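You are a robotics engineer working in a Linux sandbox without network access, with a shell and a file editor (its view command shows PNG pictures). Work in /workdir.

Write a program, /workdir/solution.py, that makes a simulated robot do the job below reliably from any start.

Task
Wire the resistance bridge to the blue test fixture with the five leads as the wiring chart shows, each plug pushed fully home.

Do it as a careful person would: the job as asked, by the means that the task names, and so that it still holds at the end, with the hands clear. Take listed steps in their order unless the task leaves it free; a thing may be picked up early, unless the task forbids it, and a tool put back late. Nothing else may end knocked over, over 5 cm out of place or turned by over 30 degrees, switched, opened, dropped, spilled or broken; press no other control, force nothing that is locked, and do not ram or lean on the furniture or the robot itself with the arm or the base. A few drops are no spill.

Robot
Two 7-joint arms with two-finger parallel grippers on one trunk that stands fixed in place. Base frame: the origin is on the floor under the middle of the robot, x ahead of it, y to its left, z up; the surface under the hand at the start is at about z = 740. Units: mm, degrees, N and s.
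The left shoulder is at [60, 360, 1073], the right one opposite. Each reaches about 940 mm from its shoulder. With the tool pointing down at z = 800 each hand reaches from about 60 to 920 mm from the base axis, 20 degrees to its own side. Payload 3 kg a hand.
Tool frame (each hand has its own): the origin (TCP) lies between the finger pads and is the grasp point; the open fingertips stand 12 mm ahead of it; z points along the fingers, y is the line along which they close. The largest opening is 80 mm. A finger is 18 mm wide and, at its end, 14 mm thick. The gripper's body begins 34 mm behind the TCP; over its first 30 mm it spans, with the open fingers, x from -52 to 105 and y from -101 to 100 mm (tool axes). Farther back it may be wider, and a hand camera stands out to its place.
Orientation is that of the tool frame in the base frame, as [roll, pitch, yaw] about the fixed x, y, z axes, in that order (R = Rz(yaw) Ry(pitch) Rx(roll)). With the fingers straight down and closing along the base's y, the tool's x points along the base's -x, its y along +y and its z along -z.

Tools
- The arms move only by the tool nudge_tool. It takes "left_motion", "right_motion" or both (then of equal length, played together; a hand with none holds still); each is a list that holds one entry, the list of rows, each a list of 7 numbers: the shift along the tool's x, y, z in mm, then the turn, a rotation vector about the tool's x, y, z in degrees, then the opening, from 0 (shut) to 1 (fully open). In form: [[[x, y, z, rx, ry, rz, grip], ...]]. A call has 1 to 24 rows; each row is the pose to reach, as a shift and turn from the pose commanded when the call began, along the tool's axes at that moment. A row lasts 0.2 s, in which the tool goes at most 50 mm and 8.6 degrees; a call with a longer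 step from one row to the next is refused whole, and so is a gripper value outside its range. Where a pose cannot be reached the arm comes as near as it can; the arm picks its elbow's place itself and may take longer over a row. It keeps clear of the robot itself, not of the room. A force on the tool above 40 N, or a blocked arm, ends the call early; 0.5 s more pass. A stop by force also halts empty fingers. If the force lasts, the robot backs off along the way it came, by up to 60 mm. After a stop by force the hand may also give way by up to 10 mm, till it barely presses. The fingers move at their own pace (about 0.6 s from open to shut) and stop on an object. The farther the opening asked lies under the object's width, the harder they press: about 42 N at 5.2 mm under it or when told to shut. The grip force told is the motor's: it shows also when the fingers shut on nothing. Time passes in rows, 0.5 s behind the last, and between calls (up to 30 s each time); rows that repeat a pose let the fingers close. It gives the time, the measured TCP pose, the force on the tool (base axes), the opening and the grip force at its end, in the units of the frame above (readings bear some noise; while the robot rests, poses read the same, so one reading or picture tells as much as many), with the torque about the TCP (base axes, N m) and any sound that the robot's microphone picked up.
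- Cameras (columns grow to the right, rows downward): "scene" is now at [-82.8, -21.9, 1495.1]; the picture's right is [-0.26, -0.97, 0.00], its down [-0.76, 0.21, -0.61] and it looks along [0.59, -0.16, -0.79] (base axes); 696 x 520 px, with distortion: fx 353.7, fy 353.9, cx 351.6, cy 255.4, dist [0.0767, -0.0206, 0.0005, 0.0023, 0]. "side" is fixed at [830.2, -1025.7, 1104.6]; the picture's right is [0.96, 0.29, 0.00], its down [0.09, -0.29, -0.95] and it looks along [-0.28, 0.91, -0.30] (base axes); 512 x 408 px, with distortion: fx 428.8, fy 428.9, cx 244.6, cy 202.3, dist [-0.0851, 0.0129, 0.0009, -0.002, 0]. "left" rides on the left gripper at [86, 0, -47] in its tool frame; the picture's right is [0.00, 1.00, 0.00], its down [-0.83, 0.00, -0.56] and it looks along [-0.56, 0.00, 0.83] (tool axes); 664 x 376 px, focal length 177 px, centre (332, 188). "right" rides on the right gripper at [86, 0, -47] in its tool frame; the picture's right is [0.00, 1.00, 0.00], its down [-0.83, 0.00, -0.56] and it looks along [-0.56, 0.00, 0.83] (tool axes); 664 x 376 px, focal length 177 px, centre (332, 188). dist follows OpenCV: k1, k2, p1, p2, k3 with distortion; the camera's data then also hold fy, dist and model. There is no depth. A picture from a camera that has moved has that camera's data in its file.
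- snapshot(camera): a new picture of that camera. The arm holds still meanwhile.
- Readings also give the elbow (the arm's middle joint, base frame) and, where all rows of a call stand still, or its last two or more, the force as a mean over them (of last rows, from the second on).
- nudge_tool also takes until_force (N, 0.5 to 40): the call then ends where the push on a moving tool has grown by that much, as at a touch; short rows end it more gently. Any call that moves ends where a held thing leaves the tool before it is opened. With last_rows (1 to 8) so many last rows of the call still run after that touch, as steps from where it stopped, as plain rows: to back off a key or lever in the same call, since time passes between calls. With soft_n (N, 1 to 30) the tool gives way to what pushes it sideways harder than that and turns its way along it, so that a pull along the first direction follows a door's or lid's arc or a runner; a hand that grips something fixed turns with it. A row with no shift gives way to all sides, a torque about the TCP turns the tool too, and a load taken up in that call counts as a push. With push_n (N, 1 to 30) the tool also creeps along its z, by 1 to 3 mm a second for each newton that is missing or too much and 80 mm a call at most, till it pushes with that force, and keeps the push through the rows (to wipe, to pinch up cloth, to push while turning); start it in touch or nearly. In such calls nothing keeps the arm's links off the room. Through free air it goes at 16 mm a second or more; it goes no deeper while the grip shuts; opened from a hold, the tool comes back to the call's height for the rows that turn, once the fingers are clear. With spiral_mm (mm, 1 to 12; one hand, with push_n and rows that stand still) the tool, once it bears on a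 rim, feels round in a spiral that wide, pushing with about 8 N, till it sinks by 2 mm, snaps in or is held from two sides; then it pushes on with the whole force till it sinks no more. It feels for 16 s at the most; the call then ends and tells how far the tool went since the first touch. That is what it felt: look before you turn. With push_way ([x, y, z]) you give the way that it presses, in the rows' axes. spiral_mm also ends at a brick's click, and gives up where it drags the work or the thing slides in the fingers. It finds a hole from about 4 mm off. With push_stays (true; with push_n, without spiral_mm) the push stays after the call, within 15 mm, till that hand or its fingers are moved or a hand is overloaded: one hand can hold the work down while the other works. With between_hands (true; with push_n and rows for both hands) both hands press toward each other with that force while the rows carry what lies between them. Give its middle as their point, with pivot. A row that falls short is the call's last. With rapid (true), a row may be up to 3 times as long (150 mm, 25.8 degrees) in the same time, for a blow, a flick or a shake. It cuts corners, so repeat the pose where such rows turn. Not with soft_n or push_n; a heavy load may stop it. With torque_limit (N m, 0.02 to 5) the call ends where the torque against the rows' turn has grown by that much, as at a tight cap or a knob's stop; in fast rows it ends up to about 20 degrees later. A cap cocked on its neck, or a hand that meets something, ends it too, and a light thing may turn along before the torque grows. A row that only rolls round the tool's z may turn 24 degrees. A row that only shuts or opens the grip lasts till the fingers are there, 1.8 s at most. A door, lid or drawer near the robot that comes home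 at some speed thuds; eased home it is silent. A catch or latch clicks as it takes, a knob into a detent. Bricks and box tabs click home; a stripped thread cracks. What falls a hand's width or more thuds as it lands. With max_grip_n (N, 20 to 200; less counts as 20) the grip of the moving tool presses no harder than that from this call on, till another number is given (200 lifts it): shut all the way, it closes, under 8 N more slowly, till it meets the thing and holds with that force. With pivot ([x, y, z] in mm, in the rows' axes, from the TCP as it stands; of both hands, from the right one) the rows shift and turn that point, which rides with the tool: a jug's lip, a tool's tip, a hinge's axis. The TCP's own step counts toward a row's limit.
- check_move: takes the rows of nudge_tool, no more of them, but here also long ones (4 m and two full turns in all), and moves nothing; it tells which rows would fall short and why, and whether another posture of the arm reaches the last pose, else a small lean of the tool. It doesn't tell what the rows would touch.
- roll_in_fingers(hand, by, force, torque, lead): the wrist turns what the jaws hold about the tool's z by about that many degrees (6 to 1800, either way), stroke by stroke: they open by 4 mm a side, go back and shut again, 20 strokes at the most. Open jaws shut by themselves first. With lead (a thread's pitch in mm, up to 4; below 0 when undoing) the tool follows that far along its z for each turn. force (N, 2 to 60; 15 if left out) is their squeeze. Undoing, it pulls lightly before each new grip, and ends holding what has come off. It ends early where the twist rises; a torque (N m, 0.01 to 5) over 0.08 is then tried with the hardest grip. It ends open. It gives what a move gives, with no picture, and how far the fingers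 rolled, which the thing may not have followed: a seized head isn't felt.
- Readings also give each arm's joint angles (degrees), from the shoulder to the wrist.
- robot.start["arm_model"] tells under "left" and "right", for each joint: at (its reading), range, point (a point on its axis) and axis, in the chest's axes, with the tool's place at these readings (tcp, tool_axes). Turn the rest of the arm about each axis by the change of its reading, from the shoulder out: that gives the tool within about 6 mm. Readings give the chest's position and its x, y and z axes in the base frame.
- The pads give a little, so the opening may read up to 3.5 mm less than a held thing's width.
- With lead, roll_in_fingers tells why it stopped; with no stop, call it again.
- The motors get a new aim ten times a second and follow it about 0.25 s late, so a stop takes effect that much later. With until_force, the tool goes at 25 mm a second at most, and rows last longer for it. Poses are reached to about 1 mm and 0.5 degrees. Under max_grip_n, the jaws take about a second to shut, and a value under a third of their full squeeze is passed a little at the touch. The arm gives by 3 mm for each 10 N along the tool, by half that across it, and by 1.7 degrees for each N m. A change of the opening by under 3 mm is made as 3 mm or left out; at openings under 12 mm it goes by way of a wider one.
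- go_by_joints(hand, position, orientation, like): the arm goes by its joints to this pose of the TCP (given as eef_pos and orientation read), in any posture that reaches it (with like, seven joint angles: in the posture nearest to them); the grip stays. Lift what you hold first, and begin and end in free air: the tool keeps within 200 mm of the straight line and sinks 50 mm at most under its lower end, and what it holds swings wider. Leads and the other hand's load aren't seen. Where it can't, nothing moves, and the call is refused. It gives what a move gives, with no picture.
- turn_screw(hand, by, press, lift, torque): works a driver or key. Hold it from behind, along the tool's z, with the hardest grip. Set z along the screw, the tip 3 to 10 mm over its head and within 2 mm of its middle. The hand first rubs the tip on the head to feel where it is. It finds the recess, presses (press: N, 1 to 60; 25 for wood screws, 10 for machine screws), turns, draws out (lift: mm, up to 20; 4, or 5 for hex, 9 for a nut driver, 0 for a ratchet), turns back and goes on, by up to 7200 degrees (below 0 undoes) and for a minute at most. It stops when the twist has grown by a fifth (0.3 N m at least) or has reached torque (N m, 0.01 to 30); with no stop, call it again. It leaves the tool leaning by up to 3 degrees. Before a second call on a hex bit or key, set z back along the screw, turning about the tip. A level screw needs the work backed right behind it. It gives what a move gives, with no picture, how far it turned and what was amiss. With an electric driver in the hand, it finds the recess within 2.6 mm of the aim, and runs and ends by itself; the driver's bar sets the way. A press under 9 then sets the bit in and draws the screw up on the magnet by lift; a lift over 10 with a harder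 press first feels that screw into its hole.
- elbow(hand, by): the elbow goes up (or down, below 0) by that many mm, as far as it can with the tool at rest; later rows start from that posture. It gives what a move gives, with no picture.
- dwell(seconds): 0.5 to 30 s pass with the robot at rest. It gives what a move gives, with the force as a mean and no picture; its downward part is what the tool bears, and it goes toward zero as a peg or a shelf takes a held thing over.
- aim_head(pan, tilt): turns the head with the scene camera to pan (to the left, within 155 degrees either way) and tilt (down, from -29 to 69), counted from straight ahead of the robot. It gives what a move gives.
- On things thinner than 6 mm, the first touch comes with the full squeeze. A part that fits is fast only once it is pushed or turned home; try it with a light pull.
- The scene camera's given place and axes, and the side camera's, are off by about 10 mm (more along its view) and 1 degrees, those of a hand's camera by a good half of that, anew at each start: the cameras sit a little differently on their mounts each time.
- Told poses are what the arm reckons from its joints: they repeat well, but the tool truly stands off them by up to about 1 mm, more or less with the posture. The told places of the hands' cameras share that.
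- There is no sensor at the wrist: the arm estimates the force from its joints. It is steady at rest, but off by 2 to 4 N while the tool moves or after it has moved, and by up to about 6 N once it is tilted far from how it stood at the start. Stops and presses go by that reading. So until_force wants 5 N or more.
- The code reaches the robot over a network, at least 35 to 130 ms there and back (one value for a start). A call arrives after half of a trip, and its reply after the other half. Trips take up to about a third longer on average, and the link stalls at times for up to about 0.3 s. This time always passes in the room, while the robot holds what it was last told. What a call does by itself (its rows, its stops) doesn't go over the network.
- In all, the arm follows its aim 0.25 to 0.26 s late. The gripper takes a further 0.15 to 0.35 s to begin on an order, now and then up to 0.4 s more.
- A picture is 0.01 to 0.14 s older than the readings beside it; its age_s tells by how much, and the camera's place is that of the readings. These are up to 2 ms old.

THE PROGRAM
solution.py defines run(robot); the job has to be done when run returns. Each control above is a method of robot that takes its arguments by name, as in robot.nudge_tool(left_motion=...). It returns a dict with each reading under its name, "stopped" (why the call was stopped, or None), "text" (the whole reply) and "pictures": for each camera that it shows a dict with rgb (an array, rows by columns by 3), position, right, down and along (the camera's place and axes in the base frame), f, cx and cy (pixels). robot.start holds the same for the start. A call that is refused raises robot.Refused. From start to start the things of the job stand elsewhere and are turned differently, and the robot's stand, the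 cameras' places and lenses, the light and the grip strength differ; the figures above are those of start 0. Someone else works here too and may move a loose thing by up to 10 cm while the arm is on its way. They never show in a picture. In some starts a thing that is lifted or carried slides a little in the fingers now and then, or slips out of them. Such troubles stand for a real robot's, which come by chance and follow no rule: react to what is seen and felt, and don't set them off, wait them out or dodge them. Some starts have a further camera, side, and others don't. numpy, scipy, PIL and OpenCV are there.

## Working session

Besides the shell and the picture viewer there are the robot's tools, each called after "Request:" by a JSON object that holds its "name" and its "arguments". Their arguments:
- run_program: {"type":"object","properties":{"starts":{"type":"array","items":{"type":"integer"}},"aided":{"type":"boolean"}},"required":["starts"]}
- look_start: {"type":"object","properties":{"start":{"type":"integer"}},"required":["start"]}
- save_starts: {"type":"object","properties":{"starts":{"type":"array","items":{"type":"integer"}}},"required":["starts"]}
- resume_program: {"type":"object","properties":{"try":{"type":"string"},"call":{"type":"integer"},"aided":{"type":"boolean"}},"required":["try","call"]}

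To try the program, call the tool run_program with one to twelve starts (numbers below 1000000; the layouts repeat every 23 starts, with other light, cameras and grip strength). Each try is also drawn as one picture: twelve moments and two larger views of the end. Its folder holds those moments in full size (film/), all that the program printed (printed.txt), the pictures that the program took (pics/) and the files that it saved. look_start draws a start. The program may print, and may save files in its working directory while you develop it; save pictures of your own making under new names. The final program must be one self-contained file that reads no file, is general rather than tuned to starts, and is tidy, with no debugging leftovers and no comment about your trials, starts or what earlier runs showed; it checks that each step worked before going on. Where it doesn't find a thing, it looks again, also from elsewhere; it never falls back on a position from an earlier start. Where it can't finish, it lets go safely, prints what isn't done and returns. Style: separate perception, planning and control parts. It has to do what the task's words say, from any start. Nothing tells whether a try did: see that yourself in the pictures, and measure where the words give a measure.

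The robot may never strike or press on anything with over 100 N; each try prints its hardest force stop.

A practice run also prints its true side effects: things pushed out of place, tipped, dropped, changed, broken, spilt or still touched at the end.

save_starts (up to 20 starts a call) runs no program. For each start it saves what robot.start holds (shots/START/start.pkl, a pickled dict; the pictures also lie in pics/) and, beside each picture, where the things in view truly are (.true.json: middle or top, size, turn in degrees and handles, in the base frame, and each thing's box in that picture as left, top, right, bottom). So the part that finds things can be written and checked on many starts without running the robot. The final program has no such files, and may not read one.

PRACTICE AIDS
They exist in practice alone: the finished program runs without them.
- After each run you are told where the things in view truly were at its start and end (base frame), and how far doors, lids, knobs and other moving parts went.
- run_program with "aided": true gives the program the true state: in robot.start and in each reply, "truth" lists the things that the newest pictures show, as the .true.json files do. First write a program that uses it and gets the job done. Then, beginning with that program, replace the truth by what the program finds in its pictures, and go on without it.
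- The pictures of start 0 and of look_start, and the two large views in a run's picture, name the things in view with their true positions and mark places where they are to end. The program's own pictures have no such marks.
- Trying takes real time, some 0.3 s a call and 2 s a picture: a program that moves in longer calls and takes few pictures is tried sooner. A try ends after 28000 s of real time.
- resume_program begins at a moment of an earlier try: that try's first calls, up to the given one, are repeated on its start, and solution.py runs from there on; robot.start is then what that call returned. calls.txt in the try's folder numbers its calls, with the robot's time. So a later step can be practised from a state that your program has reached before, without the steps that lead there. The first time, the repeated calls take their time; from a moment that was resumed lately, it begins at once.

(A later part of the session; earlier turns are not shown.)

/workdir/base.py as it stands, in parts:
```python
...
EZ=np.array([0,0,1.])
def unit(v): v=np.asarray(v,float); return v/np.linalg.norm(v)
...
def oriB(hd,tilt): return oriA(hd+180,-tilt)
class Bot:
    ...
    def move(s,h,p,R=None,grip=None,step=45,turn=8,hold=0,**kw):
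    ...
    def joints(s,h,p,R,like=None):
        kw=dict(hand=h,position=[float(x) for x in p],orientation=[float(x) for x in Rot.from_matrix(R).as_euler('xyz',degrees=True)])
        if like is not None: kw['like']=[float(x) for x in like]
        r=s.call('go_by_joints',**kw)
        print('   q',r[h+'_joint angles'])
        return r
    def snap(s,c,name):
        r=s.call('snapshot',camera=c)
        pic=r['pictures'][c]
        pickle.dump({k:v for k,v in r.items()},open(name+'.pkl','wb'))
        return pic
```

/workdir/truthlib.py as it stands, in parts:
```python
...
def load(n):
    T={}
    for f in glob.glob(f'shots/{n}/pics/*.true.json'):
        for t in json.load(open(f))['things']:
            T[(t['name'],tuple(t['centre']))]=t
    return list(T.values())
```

Request:
{"name": "run_program", "arguments": {"starts": [0], "aided": true}}

```text
start 0: the program ran to its end; ended at 17 s after 18 calls; force stops 0; side effects: none; picture: runs/003_start0/film.png
truly, at the start (base frame, mm): blue test lead middle [515.0, -334.0, 742.0]; blue banana plug middle [340.0, -147.0, 746.0], turned 43.0 degrees; blue banana plug middle [690.0, -522.0, 746.0], turned 43.0 degrees; red test lead middle [503.0, -242.0, 742.0]; red banana plug middle [311.0, -71.0, 746.0], turned 48.0 degrees; red banana plug middle [694.0, -412.0, 746.0], turned 48.0 degrees; black test lead middle [607.0, -281.0, 744.0]; black banana plug middle [436.0, -99.0, 746.0], turned 32.0 degrees; black banana plug middle [799.0, -446.0, 746.0], turned 41.0 degrees; yellow test lead middle [542.0, -223.0, 743.0]; yellow banana plug middle [347.0, -57.0, 746.0], turned 50.0 degrees; yellow banana plug middle [746.0, -373.0, 747.0], turned 67.0 degrees; green test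 lead middle [642.0, -186.0, 742.0]; green banana plug middle [471.0, 5.0, 746.0], turned 42.0 degrees; green banana plug middle [813.0, -377.0, 746.0], turned 42.0 degrees; resistance bridge middle [608.0, 11.0, 792.0], turned -45.0 degrees
truly, at the end (base frame, mm): blue test lead middle [515.0, -334.0, 742.0]; blue banana plug middle [340.0, -147.0, 746.0], turned 43.0 degrees; blue banana plug middle [690.0, -522.0, 746.0], turned 43.0 degrees; red test lead middle [503.0, -242.0, 742.0]; red banana plug middle [311.0, -71.0, 746.0], turned 48.0 degrees; red banana plug middle [694.0, -412.0, 746.0], turned 48.0 degrees; black test lead middle [607.0, -281.0, 744.0]; black banana plug middle [436.0, -99.0, 746.0], turned 32.0 degrees; black banana plug middle [799.0, -446.0, 746.0], turned 41.0 degrees; yellow test lead middle [542.0, -223.0, 743.0]; yellow banana plug middle [347.0, -57.0, 746.0], turned 50.0 degrees; yellow banana plug middle [746.0, -373.0, 747.0], turned 67.0 degrees; green test lead middle [642.0, -186.0, 742.0]; green banana plug middle [471.0, 5.0, 746.0], turned 42.0 degrees; green banana plug middle [813.0, -377.0, 746.0], turned 42.0 degrees; resistance bridge middle [608.0, 11.0, 792.0], turned -45.0 degrees
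s': [[672.0, -503.0, 746.0], [672.0, -503.0, 746.0], [358.0, -166.0, 746.0], [358.0, -166.0, 746.0]], 'top_z': 746.0}, {'name': 'blue banana plug', 'centre': [340.0, -147.0, 746.0], 'size': [13.0, 13.0, 57.0], 'yaw': 43.0, 'tilt': 90, 'foot_top_z': [740.0, 753.0]}, {'name': 'blue banana plug', 'centre': [690.0, -522.0, 746.0], 'size': [13.0, 13.0, 57.0], 'yaw': 43.0, 'tilt': 90, 'foot_top_z': [740.0, 753.0]}, {'name': 'red test lead', 'centre': [503.0, -242.0, 742.0], 'corners': [[331.0, -88.0, 746.0], [674.0, -395.0, 746.0], [674.0, -395.0, 746.0], [331.0, -88.0, 746.0]], 'top_z': 746.0}, {'name': 'red banana plug', 'centre': [311.0, -71.0, 746.0], 'size': [13.0, 13.0, 57.0], 'yaw': 48.0, 'tilt': 90, 'foot_top_z': [740.0, 753.0]}, {'name': 'red banana plug', 'centre': [694.0, -412.0, 746.0], 'size': [13.0, 13.0, 57.0], 'yaw': 48.0, 'tilt': 90, 'foot_top_z': [740.0, 753.0]}, {'name': 'black test lead', 'centre': [607.0, -281.0, 744.0], 'corners': [[450.0, -121.0, 746.0], [781.0, -426.0, 746.0], [781.0, -426.0, 746.0], [450.0, -121.0, 746.0]], 'top_z': 746.0}, {'name': 'black banana plug', 'centre': [436.0, -99.0, 746.0], 'size': [13.0, 13.0, 57.0], 'yaw': 32.0, 'tilt': 90, 'foot_top_z': [738.0, 754.0]}, {'name': 'black banana plug', 'centre': [799.0, -446.0, 746.0], 'size': [13.0, 13.0, 57.0], 'yaw': 41.0, 'tilt': 90, 'foot_top_z': [739.0, 754.0]}, {'name': 'yellow test lead', 'centre': [542.0, -223.0, 743.0], 'corners': [[367.0, -75.0, 746.0], [721.0, -363.0, 747.0], [721.0, -363.0, 747.0], [367.0, -75.0, 746.0]], 'top_z': 747.0}, {'name': 'yellow banana plug', 'centre': [347.0, -57.0, 746.0], 'size': [13.0, 13.0, 57.0], 'yaw': 50.0, 'tilt': 90, 'foot_top_z': [740.0, 753.0]}, {'name': 'yellow banana plug', 'centre': [746.0, -373.0, 747.0], 'size': [13.0, 13.0, 57.0], 'yaw':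 67.0, 'tilt': 89, 'foot_top_z': [739.0, 754.0]}, {'name': 'green test lead', 'centre': [642.0, -186.0, 742.0], 'corners': [[795.0, -357.0, 746.0], [795.0, -357.0, 746.0], [489.0, -14.0, 746.0], [489.0, -14.0, 746.0]], 'top_z': 746.0}, {'name': 'green banana plug', 'centre': [471.0, 5.0, 746.0], 'size': [13.0, 13.0, 57.0], 'yaw': 42.0, 'tilt': 90, 'foot_top_z': [740.0, 753.0]}, {'name': 'green banana plug', 'centre': [813.0, -377.0, 746.0], 'size': [13.0, 13.0, 57.0], 'yaw': 42.0, 'tilt': 90, 'foot_top_z': [740.0, 753.0]}, {'name': 'resistance bridge', 'centre': [608.0, 11.0, 792.0], 'size': [225.0, 150.0, 105.0], 'yaw': -45.0, 'tilt': 0, 'foot_top_z': [740.0, 845.0]}], 'pictures': {}}
```

```bash
cd /workdir; ls -R runs/003_start0 | head -60; cut -c1-400 runs/003_start0/printed.txt; cat runs/003_start0/calls.txt | cut -c1-200
```

```text
runs/003_start0:
a0.pkl
a1.pkl
a2.pkl
a3.pkl
a4.pkl
a5.pkl
a6.pkl
a7.pkl
calls.txt
film
film.png
pics
printed.txt
solution.py

runs/003_start0/film:
00_0s.png
01_0s.png
02_4s.png
03_4s.png
04_4s.png
05_10s.png
06_10s.png
07_16s.png
08_16s.png
09_16s.png
10_17s.png
11_17s.png

runs/003_start0/pics:
000_left.json
000_left.png
000_right.json
000_right.png
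000_scene.json
000_scene.png
000_side.json
000_side.png
002_scene.json
002_scene.png
004_right.json
004_right.png
006_right.json
006_right.png
008_right.json
008_right.png
011_right.json
011_right.png
013_right.json
013_right.png
015_right.json
015_right.png
018_right.json
018_right.png
019_side.json
019_side.png
/workdir/runs/003_start0 ['.link', 'solution.py', 'printed.txt', 'pics'] True
# nudge_tool {} wall 2.3 t 3.4 stopped None pics []
    left err [ 0.6 -0.9 -0.6] ang 0.0 q [15.0, -50.0, -7.5, 156.6, -6.0, 73.2, 11.8] F [-1.5, 0.8, -0.8] w 80.0
time_s: 3.4
left_eef_pos: [350.6, 329.1, 1099.4]
left_orientation: [180.0, 0.0, 179.9]
left_ft_force: [-1.5, 0.8, -0.8]
left_moment: [-0.18, -0.14, 0.02]
left_width: 80.0
left_gripper_force: 0.0
left_joint angles: [15.0, -50.0, -7.5, 156.6, -6.0, 73.2, 11.8]
left_elbow: [-120.0, 420.1, 1338.8]
right_eef_pos: [450.7, -334.1, 1086.6]
right_orientation: [179.9, -0.1, 180.0]
right_ft_force: [0.4, -0.3, 0.4]
right_moment: [0.14, 0.31, 0.08]
right_width: 80.0
right_gripper_force: 0.0
right_joint angles: [1.4, -28.2, 2.1, 144.6, 1.2, 63.7, 2.8]
right_elbow: [-17.0, -359.0, 1389.9]
left joints allow a turn about the tool's z of: [270.0, -170.0]
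chest position: [-0.0, -0.0, 1073.0]
chest axes: [[1.0, 0.0, 0.0], [0.0, 1.0, 0.0], [0.0, 0.0, 1.0]]
head pan, tilt: [-15.1, 52.3]
# snapshot {'camera': 'scene'} wall 1.3 t None stopped None pics ['scene']
taken
dict_keys(['stopped', 'text', 'taken', 'truth', 'pictures'])
# nudge_tool {} wall 0.9 t 5.4 stopped None pics []
    right err [ 0.1  0.6 -0.2] ang 0.1 q [10.6, -2.7, 3.4, 134.7, 0.3, 48.0, -31.3] F [0.0, 1.1, 0.7] w 80.0
# snapshot {'camera': 'right'} wall 0.6 t None stopped None pics ['right']
# nudge_tool {} wall 0.9 t 7.1 stopped None pics []
    right err [ 0.  -0.6  0.3] ang 0.4 q [20.4, 14.8, 10.4, 144.5, 7.1, 6.4, -21.6] F [-0.9, 0.3, -1.6] w 80.0
# snapshot {'camera': 'right'} wall 0.5 t None stopped None pics ['right']
# nudge_tool {} wall 0.6 t 8.3 stopped None pics []
    right err [-0.   0.1 -0.7] ang 0.4 q [21.9, 25.3, 9.2, 138.8, 5.7, 2.0, -21.2] F [-1.0, -0.5, -0.9] w 80.0
# snapshot {'camera': 'right'} wall 0.4 t None stopped None pics ['right']
# nudge_tool {} wall 1.0 t 10.3 stopped None pics []
    right err [ 0.1 -0.6  0.2] ang 0.4 q [-10.1, 28.6, 17.0, 120.4, 5.7, 20.6, -46.2] F [-1.9, -0.1, -2.0] w 80.0
# snapshot {'camera': 'right'} wall 0.8 t None stopped None pics ['right']
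# nudge_tool {} wall 0.7 t 11.6 stopped None pics []
    right err [ 0.6 -0.1  0.1] ang 0.4 q [-7.4, 36.0, 14.9, 117.2, 4.1, 16.1, -44.6] F [0.4, -1.4, -0.9] w 80.0
# snapshot {'camera': 'right'} wall 0.5 t None stopped None pics ['right']
# nudge_tool {} wall 1.3 t 13.7 stopped None pics []
    right err [-0.2  0.1  0. ] ang 0.2 q [5.6, 58.2, -4.6, 66.8, -13.2, 74.5, -36.8] F [0.3, -0.8, -0.9] w 80.0
# snapshot {'camera': 'right'} wall 0.5 t None stopped None pics ['right']
# nudge_tool {} wall 1.4 t 16.0 stopped None pics []
    right err [-0.8  0.9  0.1] ang 0.5 q [21.3, 25.4, 0.4, 101.5, -13.3, 84.6, -18.3] F [1.0, 0.0, 0.3] w 80.0
# snapshot {'camera': 'right'} wall 0.8 t None stopped None pics ['right']
# snapshot {'camera': 'side'} wall 0.8 t None stopped None pics ['side']
# check_move {} wall 0.1 t None stopped None pics []
{'stopped': None, 'text': 'every row is in reach', 'every row is in reach': '', 'truth': [{'name': 'blue test lead', 'centre': [515.0, -334.0, 742.0], 'corners': [[672.0, -503.0, 746.0], [672.0, -503.0, 746.0], [358.0, -166.0, 746.0], [358.0, -166.0, 746.0]], 'top_z': 746.0}, {'name': 'blue banana plug', 'centre': [340.0, -147.0, 746.0], 'size': [13.0, 13.0, 57.0], 'yaw': 43.0, 'tilt': 90, 'foot_t
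1 3.4 s nudge_tool
2 3.5 s snapshot
3 5.4 s nudge_tool
4 5.5 s snapshot
5 7.1 s nudge_tool
6 7.3 s snapshot
7 8.3 s nudge_tool
8 8.5 s snapshot
9 10.3 s nudge_tool
10 10.5 s snapshot
11 11.6 s nudge_tool
12 11.7 s snapshot
13 13.7 s nudge_tool
14 13.8 s snapshot
15 16.0 s nudge_tool
16 16.2 s snapshot
17 16.3 s snapshot
18 16.5 s check_move
```

```bash
cd /workdir; cat > mont.py <<'E'
import sys,cv2,numpy as np
def mont(files,out,cols=2,scale=1.0,crop=None,label=True):
    ims=[]
    for f in files:
        i=cv2.imread(f) if isinstance(f,str) else f
        if crop: i=i[crop[1]:crop[3],crop[0]:crop[2]]
        i=cv2.resize(i,None,fx=scale,fy=scale,interpolation=cv2.INTER_CUBIC if scale>1 else cv2.INTER_AREA)
        if label and isinstance(f,str): cv2.putText(i,f.split('/')[-1][:-4],(4,14),0,.45,(0,255,255),1)
        ims.append(i)
    H=max(i.shape[0] for i in ims);W=max(i.shape[1] for i in ims)
    rows=(len(ims)+cols-1)//cols
    o=np.zeros((rows*H,cols*W,3),np.uint8)
    for k,i in enumerate(ims): o[k//cols*H:k//cols*H+i.shape[0],k%cols*W:k%cols*W+i.shape[1]]=i
    cv2.imwrite(out,o)
if __name__=='__main__':
    mont(sys.argv[4:],sys.argv[1],int(sys.argv[2]),float(sys.argv[3]))
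E
P=runs/003_start0/pics; python3 mont.py v/a.png 2 1.5 $P/004_right.png $P/006_right.png $P/008_right.png $P/013_right.png $P/015_right.png $P/018_right.png
```

```text
(no output)
```

View /workdir/v/a.png

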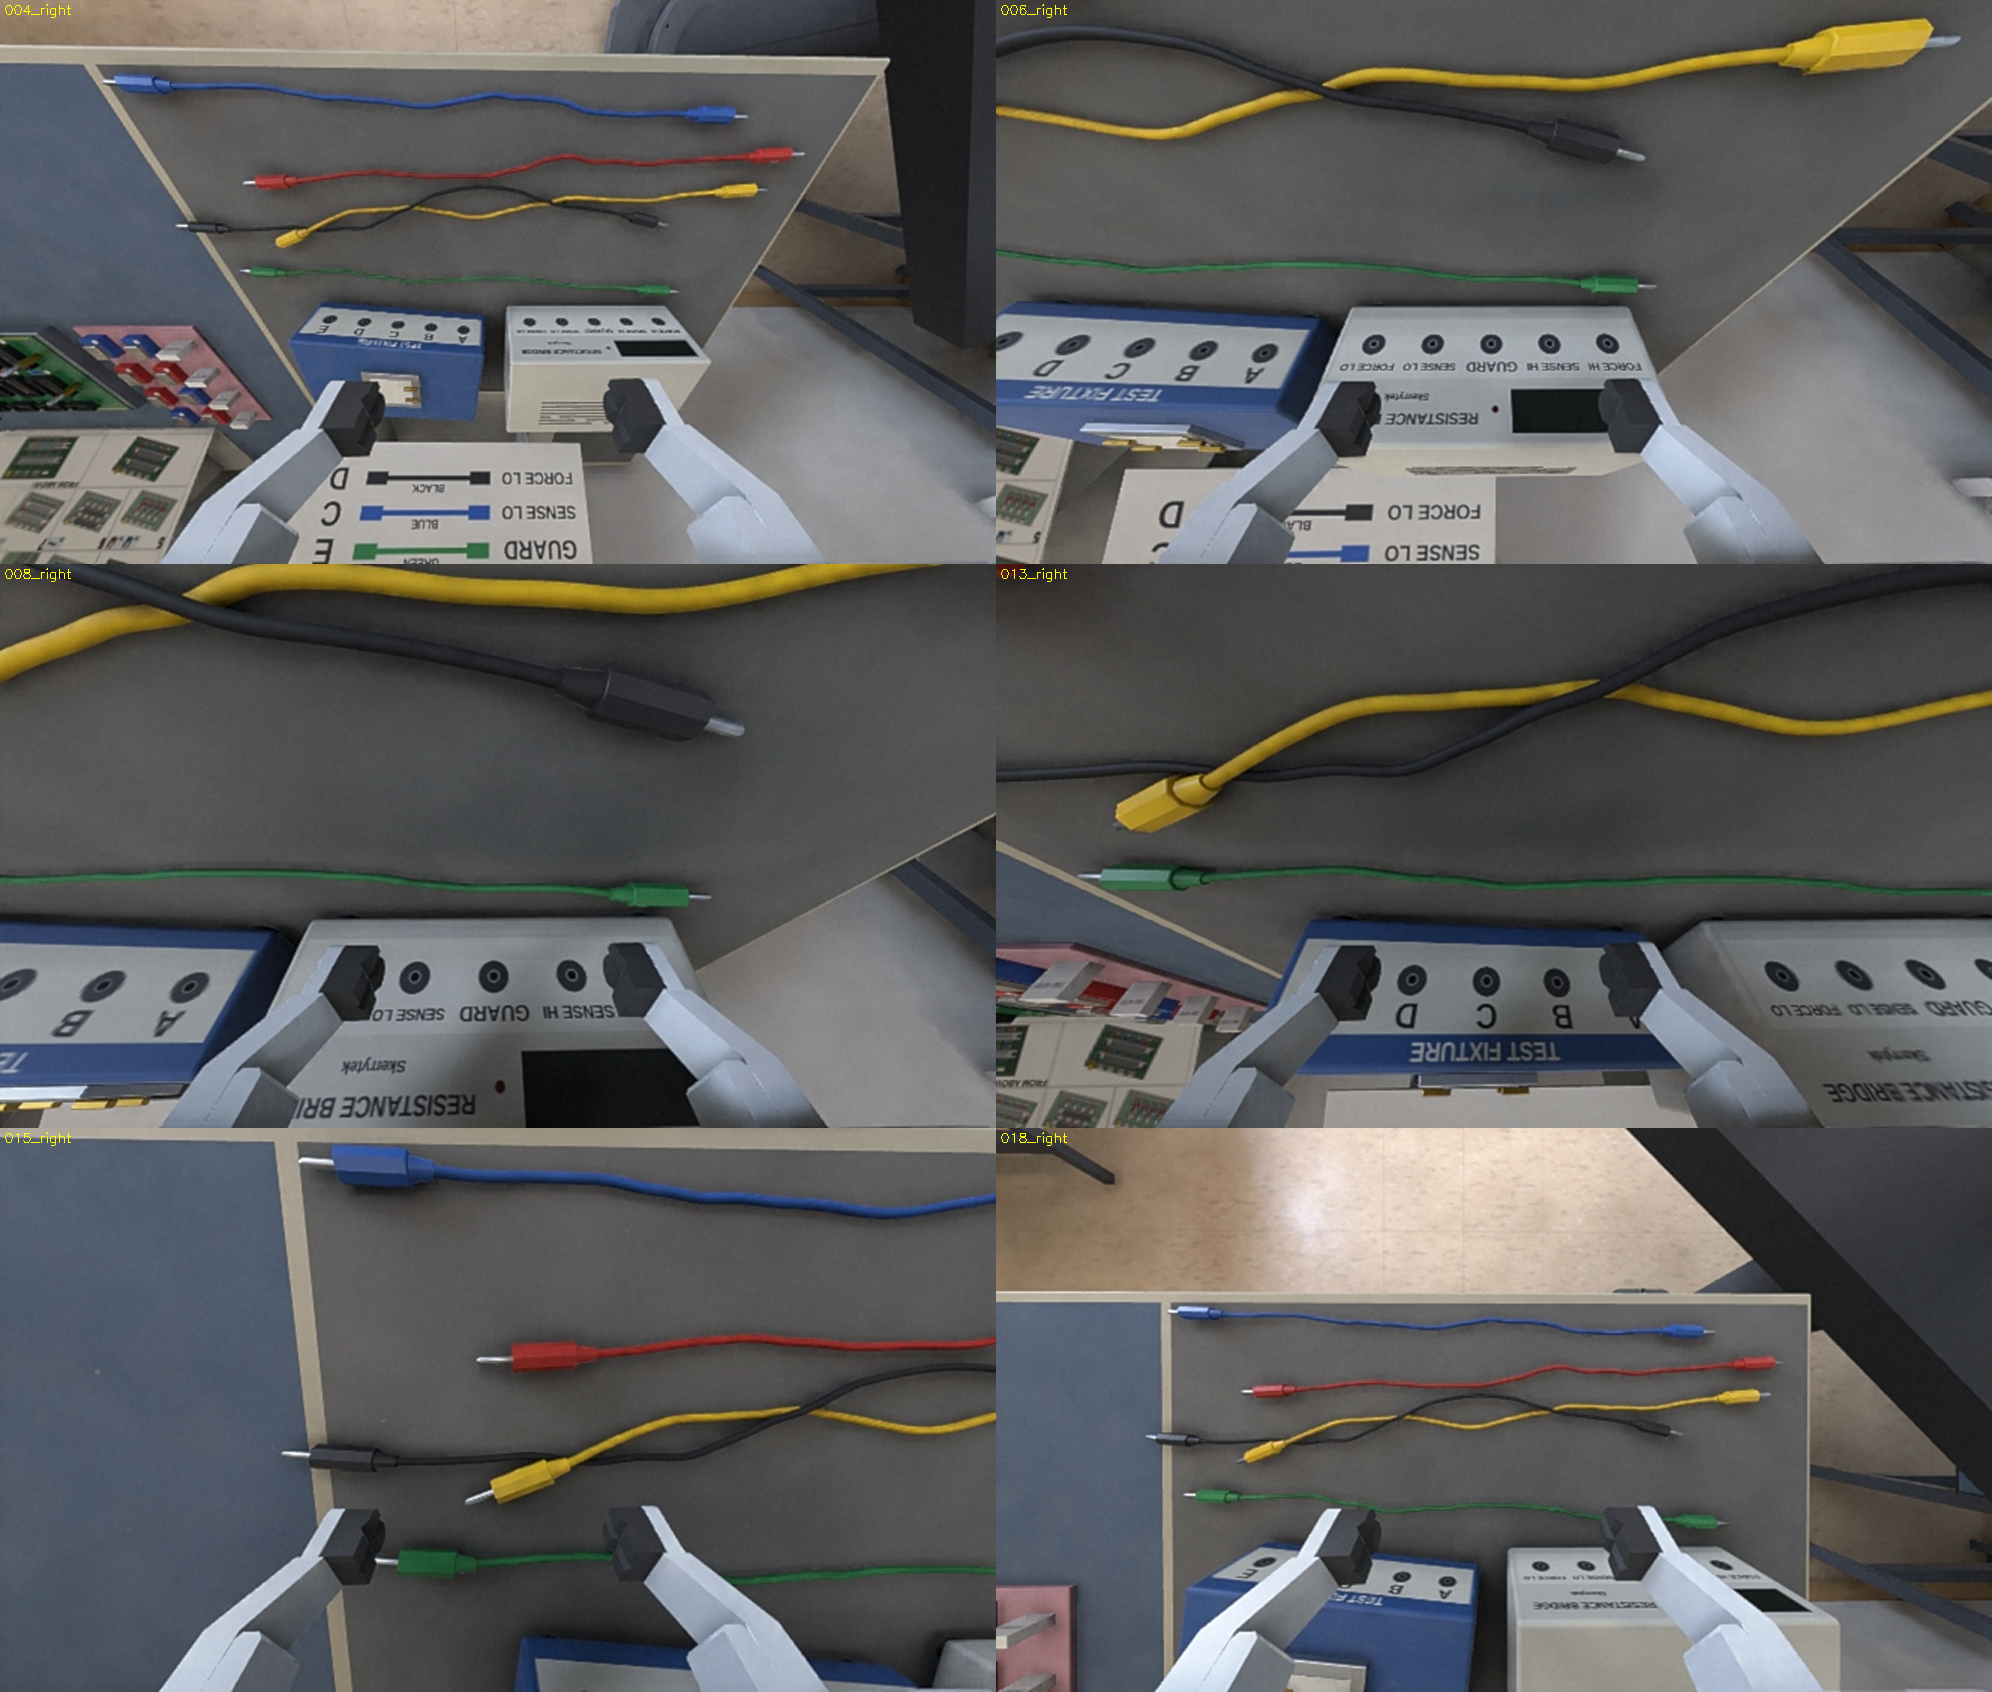

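```bash
cd /workdir; cat > t1.py <<'E'
import json,cv2,numpy as np
from scipy import ndimage as ni
from scipy.optimize import least_squares
from scipy.spatial.transform import Rotation as Rot
P='runs/003_start0/pics/'
U=np.array([.70711,-.70711,0]);V=np.array([.70711,.70711,0]);EZ=np.array([0,0,1.])
o=np.array([608,11,740.])-75*V
def blobs(img):
    g=cv2.cvtColor(img,cv2.COLOR_BGR2GRAY).astype(np.float32)
    g=cv2.resize(g,None,fx=4,fy=4,interpolation=cv2.INTER_CUBIC)
    bg=cv2.morphologyEx(g,cv2.MORPH_CLOSE,np.ones((101,101)))
    m=ni.binary_fill_holes(g<0.62*bg)
    m=(g<0.66*bg).astype(np.uint8)
    cs,_=cv2.findContours(m,cv2.RETR_LIST,cv2.CHAIN_APPROX_NONE)
    out=[]
    for c in cs:
        if len(c)<50: continue
        a=cv2.contourArea(c,True)
        e=cv2.fitEllipse(c)
        A=np.pi*e[1][0]*e[1][1]/4
        if a<0 and abs(abs(a)/A-1)<.015 and e[1][0]/e[1][1]>.4: out.append(((np.array(e[0])+.5)/4-.5,np.array(e[1])/4))
    return out
obs=[]
for n in ['004','006','008','011','013','018']:
    c=json.load(open(P+n+'_right.json')); img=cv2.imread(P+n+'_right.png')
    R=np.column_stack([c['right'],c['down'],c['along']]);p=np.array(c['position'])
    for px,ax in blobs(img):
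        d=R@np.array([(px[0]-332)/177.2,(px[1]-188)/177.2,1])
        t=((o-p)@V)/(d@V); X=p+t*d-o
        if 15<X[2]<50: 
            print(n,np.round(px,2),np.round(ax,1),np.round([X@U,X[2]],1),'dia %.1f'%(ax[1]*t/177.2))
            obs.append((n,R,p,px,X@U))
ids=lambda u:int(np.round(u/38))+2 if u<110 else 5+int(np.round((u-160)/38))
def res(x):
    dR=Rot.from_rotvec(x[:3]/100).as_matrix();dp=x[3:6];S=x[6:].reshape(-1,3);r=[]
    for n,R,p,px,u in obs:
        k=ids(u); X=o+S[k,0]*U+S[k,1]*V+S[k,2]*EZ
        q=(R@dR).T@(X-p-R@dp); r+=list(q[:2]/q[2]*177.2+[331.5,187.5]-px)
    return np.r_[r,x[:3]*.1,x[3:6]*.02]
x0=np.r_[np.zeros(6),np.array([[(k-2)*38 if k<5 else 160+(k-5)*38,0,30] for k in range(10)]).ravel()]
s=least_squares(res,x0,loss='soft_l1',f_scale=.3)
print(np.degrees(s.x[:3]/100),s.x[3:6]);print(np.round(s.x[6:].reshape(-1,3),2));print(np.round(s.fun,2))
E
python3 t1.py; python3 -c "
import cv2
a=cv2.imread('runs/003_start0/pics/008_right.png')
cv2.imwrite('v/a.png',cv2.resize(a[230:340,200:460],None,fx=6,fy=6,interpolation=cv2.INTER_CUBIC))"
```

```text
004 [264.93 216.07] [5.  8.9] [257.2  47.8] dia 17.0
004 [417.04 213.98] [4.4 8.9] [-35.3  42.4] dia 17.3
004 [395.69 214.05] [4.7 8.6] [ 6.1 42.5] dia 16.7
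004 [374.2  214.14] [5.1 8.4] [47.7 42.7] dia 16.1
004 [352.62 214.26] [5.4 8.1] [89.4 43. ] dia 15.6
004 [242.46 214.32] [5.2 9.2] [302.1  42.9] dia 17.7
004 [438.37 213.91] [4.2 9.4] [-76.7  42.3] dia 18.2
004 [219.56 212.51] [4.9 9.8] [349.   37.6] dia 19.2
006 [137.86 233.37] [10.4 20.4] [208.4  48.3] dia 21.8
006 [ 95.27 231.48] [10.  22.4] [256.1  46.2] dia 24.2
006 [290.66 229.07] [12.7 15.4] [45.5 42.7] dia 16.7
006 [251.41 229.19] [11.9 16.7] [88.1 42.9] dia 18.1
006 [329.68 228.99] [13.2 14.7] [ 3.1 42.4] dia 15.9
006 [368.47 228.89] [12.6 15.2] [-39.   42.2] dia 16.5
006 [407.2  228.76] [11.8 16.4] [-81.   41.9] dia 17.8
008 [125.95 281.99] [15.3 29.2] [161.3  47.4] dia 22.9
008 [ 68.16 281.21] [14.6 33. ] [206.9  46.8] dia 26.0
008 [276.   275.43] [18.8 23.2] [44.6 42.9] dia 18.7
008 [328.63 274.75] [19.8 21.5] [ 2.1 42.5] dia 17.4
008 [380.54 274.11] [18.5 22.6] [-40.   42.1] dia 18.3
011 [399.46 233.73] [10.9 15.1] [178.9  48.3] dia 16.1
011 [363.77 231.95] [11.8 14.7] [216.6  46.3] dia 15.7
011 [326.59 230.07] [12.8 14.4] [256.6  44.2] dia 15.5
011 [287.69 228.24] [12.9 15.5] [298.9  42. ] dia 16.8
011 [480.86 227.72] [10.1 18.5] [88.2 41.1] dia 20.2
011 [555.33 227.35] [ 8.6 20.9] [ 6.3 40.6] dia 22.9
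011 [518.3  227.55] [ 9.3 19.7] [47.1 40.9] dia 21.5
011 [246.9  226.23] [12.5 17.1] [344.   39.7] dia 18.7Traceback (most recent call last):
  File "/workdir/t1.py", line 27, in <module>
    for px,ax in blobs(img):
                 ~~~~~^^^^^
  File "/workdir/t1.py", line 21, in blobs
    if a<0 and abs(abs(a)/A-1)<.015 and e[1][0]/e[1][1]>.4: out.append(((np.array(e[0])+.5)/4-.5,np.array(e[1])/4))
                   ~~~~~~^~
ZeroDivisionError: float division by zero
```

View /workdir/v/a.png

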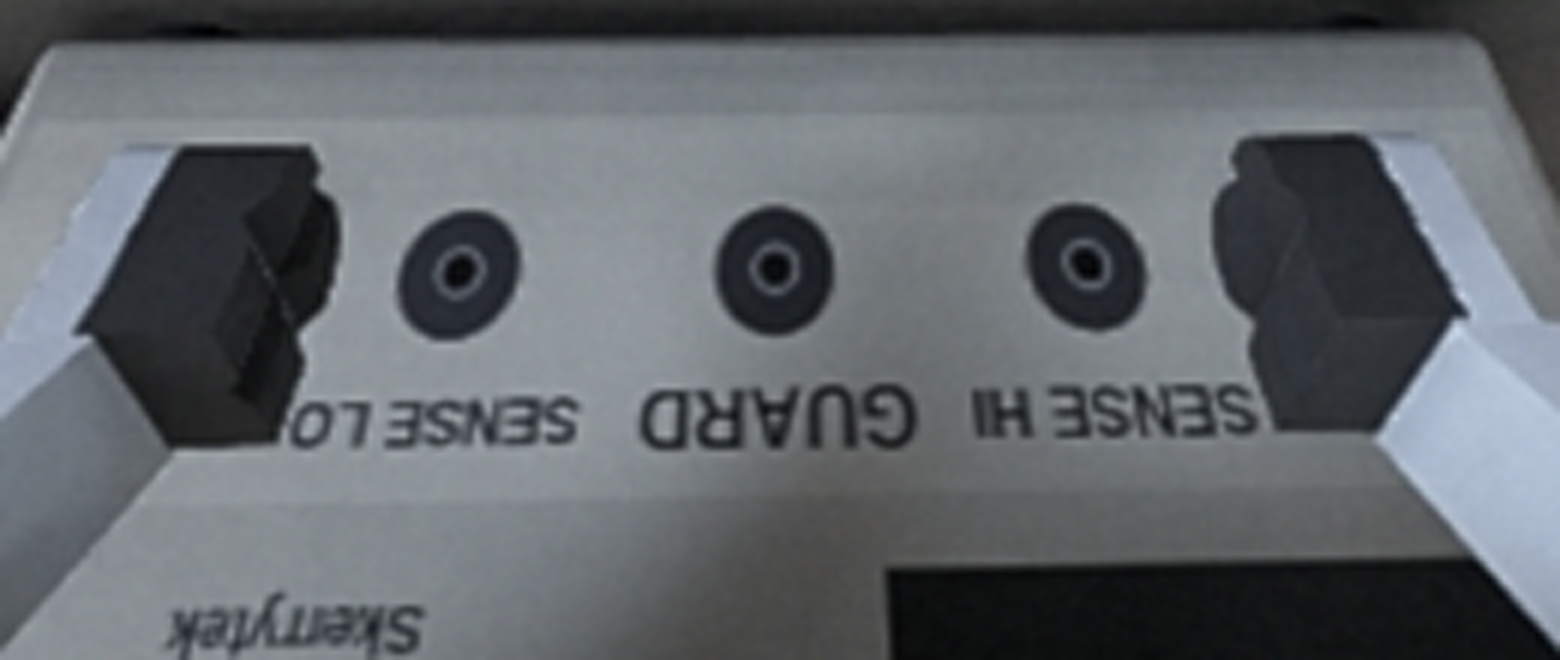

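```bash
cd /workdir; sed -i 's/A=np.pi\*e\[1\]\[0\]\*e\[1\]\[1\]\/4/A=np.pi*e[1][0]*e[1][1]\/4+1e-6/; s/if 15<X\[2\]<50/if 30<X[2]<55/; s/u\/38/u\/42/; s/(u-160)\/38/(u-170)\/43/' t1.py; python3 t1.py | tail -32
```

```text
011 [363.77 231.95] [11.8 14.7] [216.6  46.3] dia 15.7
011 [326.59 230.07] [12.8 14.4] [256.6  44.2] dia 15.5
011 [287.69 228.24] [12.9 15.5] [298.9  42. ] dia 16.8
011 [480.86 227.72] [10.1 18.5] [88.2 41.1] dia 20.2
011 [555.33 227.35] [ 8.6 20.9] [ 6.3 40.6] dia 22.9
011 [518.3  227.55] [ 9.3 19.7] [47.1 40.9] dia 21.5
011 [246.9  226.23] [12.5 17.1] [344.   39.7] dia 18.7
013 [373.44 278.79] [16.5 20.4] [215.1  44. ] dia 17.2
013 [326.46 277.95] [18.1 19.8] [254.8  43.3] dia 16.9
013 [276.92 277.04] [18.2 21.6] [297.2  42.6] dia 18.4
013 [523.49 274.41] [13.7 27.1] [86.5 40.8] dia 23.2
013 [571.44 273.83] [12.5 29.2] [45.4 40.4] dia 25.0
018 [362.74 291.76] [ 6.3 11.4] [87.6 44.8] dia 15.7
018 [392.98 291.55] [ 5.9 12.1] [45.9 44. ] dia 16.7
[0.33806446 0.85665904 0.22170227] [5.47530252 1.18747548 1.71354736]
[[-9.0190e+01  2.3800e+00  4.1410e+01]
 [-4.7720e+01  1.6000e+00  4.1870e+01]
 [-5.6300e+00  1.8900e+00  4.1680e+01]
 [ 3.6460e+01  1.2200e+00  4.1930e+01]
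 [ 7.8410e+01  1.0100e+00  4.2000e+01]
 [ 1.6455e+02  1.4280e+01  4.1930e+01]
 [ 2.0584e+02  8.9500e+00  4.2050e+01]
 [ 2.4725e+02  4.0300e+00  4.2090e+01]
 [ 2.8879e+02 -3.0000e-01  4.1870e+01]
 [ 3.3080e+02 -5.8000e+00  4.2230e+01]]
[-0.17  0.04 -0.13 -0.01  0.06 -0.03 -0.15  0.1  -0.16  0.   -0.19 -0.02
  0.02  0.14  0.09  0.03 -0.41  0.07 -0.07  0.03 -0.02 -0.08  0.05 -0.09
 -0.01  0.09  0.11  0.11  0.01  0.09  0.04  0.04 -0.05 -0.03  0.05  0.04
  0.04  0.02  0.02  0.03  0.01 -0.1  -0.05 -0.02  0.   -0.09  0.47 -0.14
  0.58 -0.07  0.71 -0.1   0.37 -0.04  0.06 -0.01  0.38 -0.07  0.15 -0.06
 -0.19  0.13 -0.26  0.13 -0.34  0.02 -0.14  0.02 -0.13 -0.05 -0.12 -0.07
 -0.03  0.01  0.06  0.15  0.04  0.11  0.02  0.03]
```

```bash
cd /workdir; cat > e2.py <<'E'
def look(campos,target,up=EZ):
    a=unit(np.asarray(target,float)-campos); r=unit(np.cross(a,up)); d=np.cross(a,r)
    return np.column_stack([r,d,a])
CR=np.column_stack([[0,1,0],[-0.8271,0,-0.5621],[-0.5621,0,0.8271]]); CP=np.array([86,0,-47.])
def tool_for_cam(p,Rc):
    R=Rc@CR.T; return np.asarray(p)-R@CP,R
def run(robot):
    b=Bot(robot)
    b.move('left',[330,330,1100])
    P=np.array([400,-120,1050.])
    b.move('right',P,oriB(0,0),grip=0.2)
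    Rc=look(np.array([400,110,1080.]),P+[0,0,30],-EZ)
    p,R=tool_for_cam([400,110,1080.],Rc)
    b.joints('left',p,R)
    b.snap('left','a0'); pickle.dump(b.last,open('l0.pkl','wb'))
    for k,hd in enumerate((-35,35,-90,90)):
        b.move('right',P+[0,40,0],oriB(hd,0)); b.snap('left','a%d'%(k+1)); pickle.dump(b.last,open('l%d.pkl'%(k+1),'wb'))
    b.move('right',P+[0,130,0],oriB(90,0)); b.snap('left','a5'); pickle.dump(b.last,open('l5.pkl','wb'))
    for k,g in enumerate((0,0.16,0.4)):
        b.move('right',P+[0,130,0],oriB(90,0),grip=g,hold=5); b.snap('right','b%d'%k)
E
cat base.py e2.py > solution.py
```

```text
(no output)
```

Request:
{"name": "run_program", "arguments": {"starts": [0]}}

```text
start 0: the program ran to its end; ended at 29 s after 20 calls; force stops 3, the hardest at 53 N; side effects: none; picture: runs/004_start0/film.png
truly, at the start (base frame, mm): blue test lead middle [515.0, -334.0, 742.0]; blue banana plug middle [340.0, -147.0, 746.0], turned 43.0 degrees; blue banana plug middle [690.0, -522.0, 746.0], turned 43.0 degrees; red test lead middle [503.0, -242.0, 742.0]; red banana plug middle [311.0, -71.0, 746.0], turned 48.0 degrees; red banana plug middle [694.0, -412.0, 746.0], turned 48.0 degrees; black test lead middle [607.0, -281.0, 744.0]; black banana plug middle [436.0, -99.0, 746.0], turned 32.0 degrees; black banana plug middle [799.0, -446.0, 746.0], turned 41.0 degrees; yellow test lead middle [542.0, -223.0, 743.0]; yellow banana plug middle [347.0, -57.0, 746.0], turned 50.0 degrees; yellow banana plug middle [746.0, -373.0, 747.0], turned 67.0 degrees; green test lead middle [642.0, -186.0, 742.0]; green banana plug middle [471.0, 5.0, 746.0], turned 42.0 degrees; green banana plug middle [813.0, -377.0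, 746.0], turned 42.0 degrees; resistance bridge middle [608.0, 11.0, 792.0], turned -45.0 degrees
truly, at the end (base frame, mm): blue test lead middle [515.0, -334.0, 742.0]; blue banana plug middle [340.0, -147.0, 746.0], turned 43.0 degrees; blue banana plug middle [690.0, -522.0, 746.0], turned 43.0 degrees; red test lead middle [503.0, -242.0, 742.0]; red banana plug middle [311.0, -71.0, 746.0], turned 48.0 degrees; red banana plug middle [694.0, -412.0, 746.0], turned 48.0 degrees; black test lead middle [607.0, -281.0, 744.0]; black banana plug middle [436.0, -99.0, 746.0], turned 32.0 degrees; black banana plug middle [799.0, -446.0, 746.0], turned 41.0 degrees; yellow test lead middle [542.0, -223.0, 743.0]; yellow banana plug middle [347.0, -57.0, 746.0], turned 50.0 degrees; yellow banana plug middle [746.0, -373.0, 747.0], turned 67.0 degrees; green test lead middle [642.0, -186.0, 742.0]; green banana plug middle [471.0, 5.0, 746.0], turned 42.0 degrees; green banana plug middle [813.0, -377.0, 746.0], turned 42.0 degrees; resistance bridge middle [608.0, 11.0, 792.0], turned -45.0 degrees
era': 'left'} wall 0.7 t None stopped None pics ['left']
# nudge_tool {} wall 1.0 t 10.2 stopped None pics []
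    right err [-0.1  0.4 -0.1] ang 0.3 q [7.9, -19.5, 30.3, 139.9, 11.4, 57.9, 65.6] F [-0.5, -2.2, -2.1] w 16.5
# snapshot {'camera': 'left'} wall 0.5 t None stopped None pics ['left']
# nudge_tool {} wall 0.9 t 11.8 stopped stopped in row 5 (left hand): the force on the tool passed its limit at 40 N (the readings are from after the stop); the commanded pose is now the measured one pics []
    right err [ 0.9 -0.7  1. ] ang 48.1 q [11.5, -19.1, 26.4, 140.1, 10.9, 57.5, 43.8] F [1.0, 1.0, -0.3] w 16.5
# snapshot {'camera': 'left'} wall 0.8 t None stopped None pics ['left']
# nudge_tool {} wall 1.7 t 14.5 stopped stopped in row 10 (left hand): the force on the tool passed its limit at 53 N (the readings are from after the stop) (hand on the other arm); the commanded pose is now the measured one pics []
    right err [-6.7 -0.5 -1.3] ang 21.0 q [5.0, -24.8, 33.9, 144.7, 17.0, 52.7, 96.5] F [-0.7, 0.2, -0.9] w 16.5
# snapshot {'camera': 'left'} wall 0.5 t None stopped None pics ['left']
# nudge_tool {} wall 3.1 t 20.1 stopped None pics []
    right err [-2.  -0.1  0.5] ang 1.9 q [27.8, -17.2, 11.4, 139.9, 3.9, 58.0, -51.8] F [1.1, 0.9, -0.5] w 16.5
# snapshot {'camera': 'left'} wall 0.7 t None stopped None pics ['left']
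# nudge_tool {} wall 1.7 t 23.0 stopped stopped in row 3 (left hand): the force on the tool passed its limit at 40 N (the readings are from after the stop) (hand on the other arm); the commanded pose is now the measured one pics []
    right err [  0.5 -11.9  -0.5] ang 0.4 q [-31.0, -27.3, 71.6, 129.3, 29.3, 63.6, -65.7] F [1.6, -2.1, 0.6] w 16.5
# snapshot {'camera': 'left'} wall 0.5 t None stopped None pics ['left']
# nudge_tool {} wall 1.5 t 25.4 stopped None pics []
    right err [ 0.9 -3.8 -0.1] ang 1.4 q [-34.4, -31.0, 74.2, 128.3, 34.7, 64.8, -68.5] F [0.4, -13.3, -2.0] w 0.0
# snapshot {'camera': 'right'} wall 0.8 t None stopped None pics ['right']
# nudge_tool {} wall 0.9 t 26.9 stopped None pics []
    right err [ 0.7 -3.4 -0.2] ang 1.6 q [-34.4, -30.9, 74.2, 128.3, 34.8, 64.8, -68.5] F [0.8, -12.9, -2.0] w 13.0
# snapshot {'camera': 'right'} wall 0.6 t None stopped None pics ['right']
# nudge_tool {} wall 0.9 t 28.4 stopped None pics []
    right err [ 0.7 -3.6  0.1] ang 1.7 q [-34.3, -30.9, 74.1, 128.3, 34.8, 64.8, -68.6] F [0.4, -11.7, -2.9] w 31.9
# snapshot {'camera': 'right'} wall 0.6 t None stopped None pics ['right']
```

```bash
cd /workdir; P=runs/004_start0/pics; ls $P/*.png; python3 mont.py v/a.png 2 1.4 $(ls $P/*_left.png | tail -n +2 | head -5) $(ls $P/*_right.png | tail -2| head -1)
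```

```text
runs/004_start0/pics/000_left.png
runs/004_start0/pics/000_right.png
runs/004_start0/pics/000_scene.png
runs/004_start0/pics/000_side.png
runs/004_start0/pics/005_left.png
runs/004_start0/pics/007_left.png
runs/004_start0/pics/010_left.png
runs/004_start0/pics/012_left.png
runs/004_start0/pics/015_left.png
runs/004_start0/pics/017_left.png
runs/004_start0/pics/020_right.png
runs/004_start0/pics/022_right.png
runs/004_start0/pics/024_right.png
```

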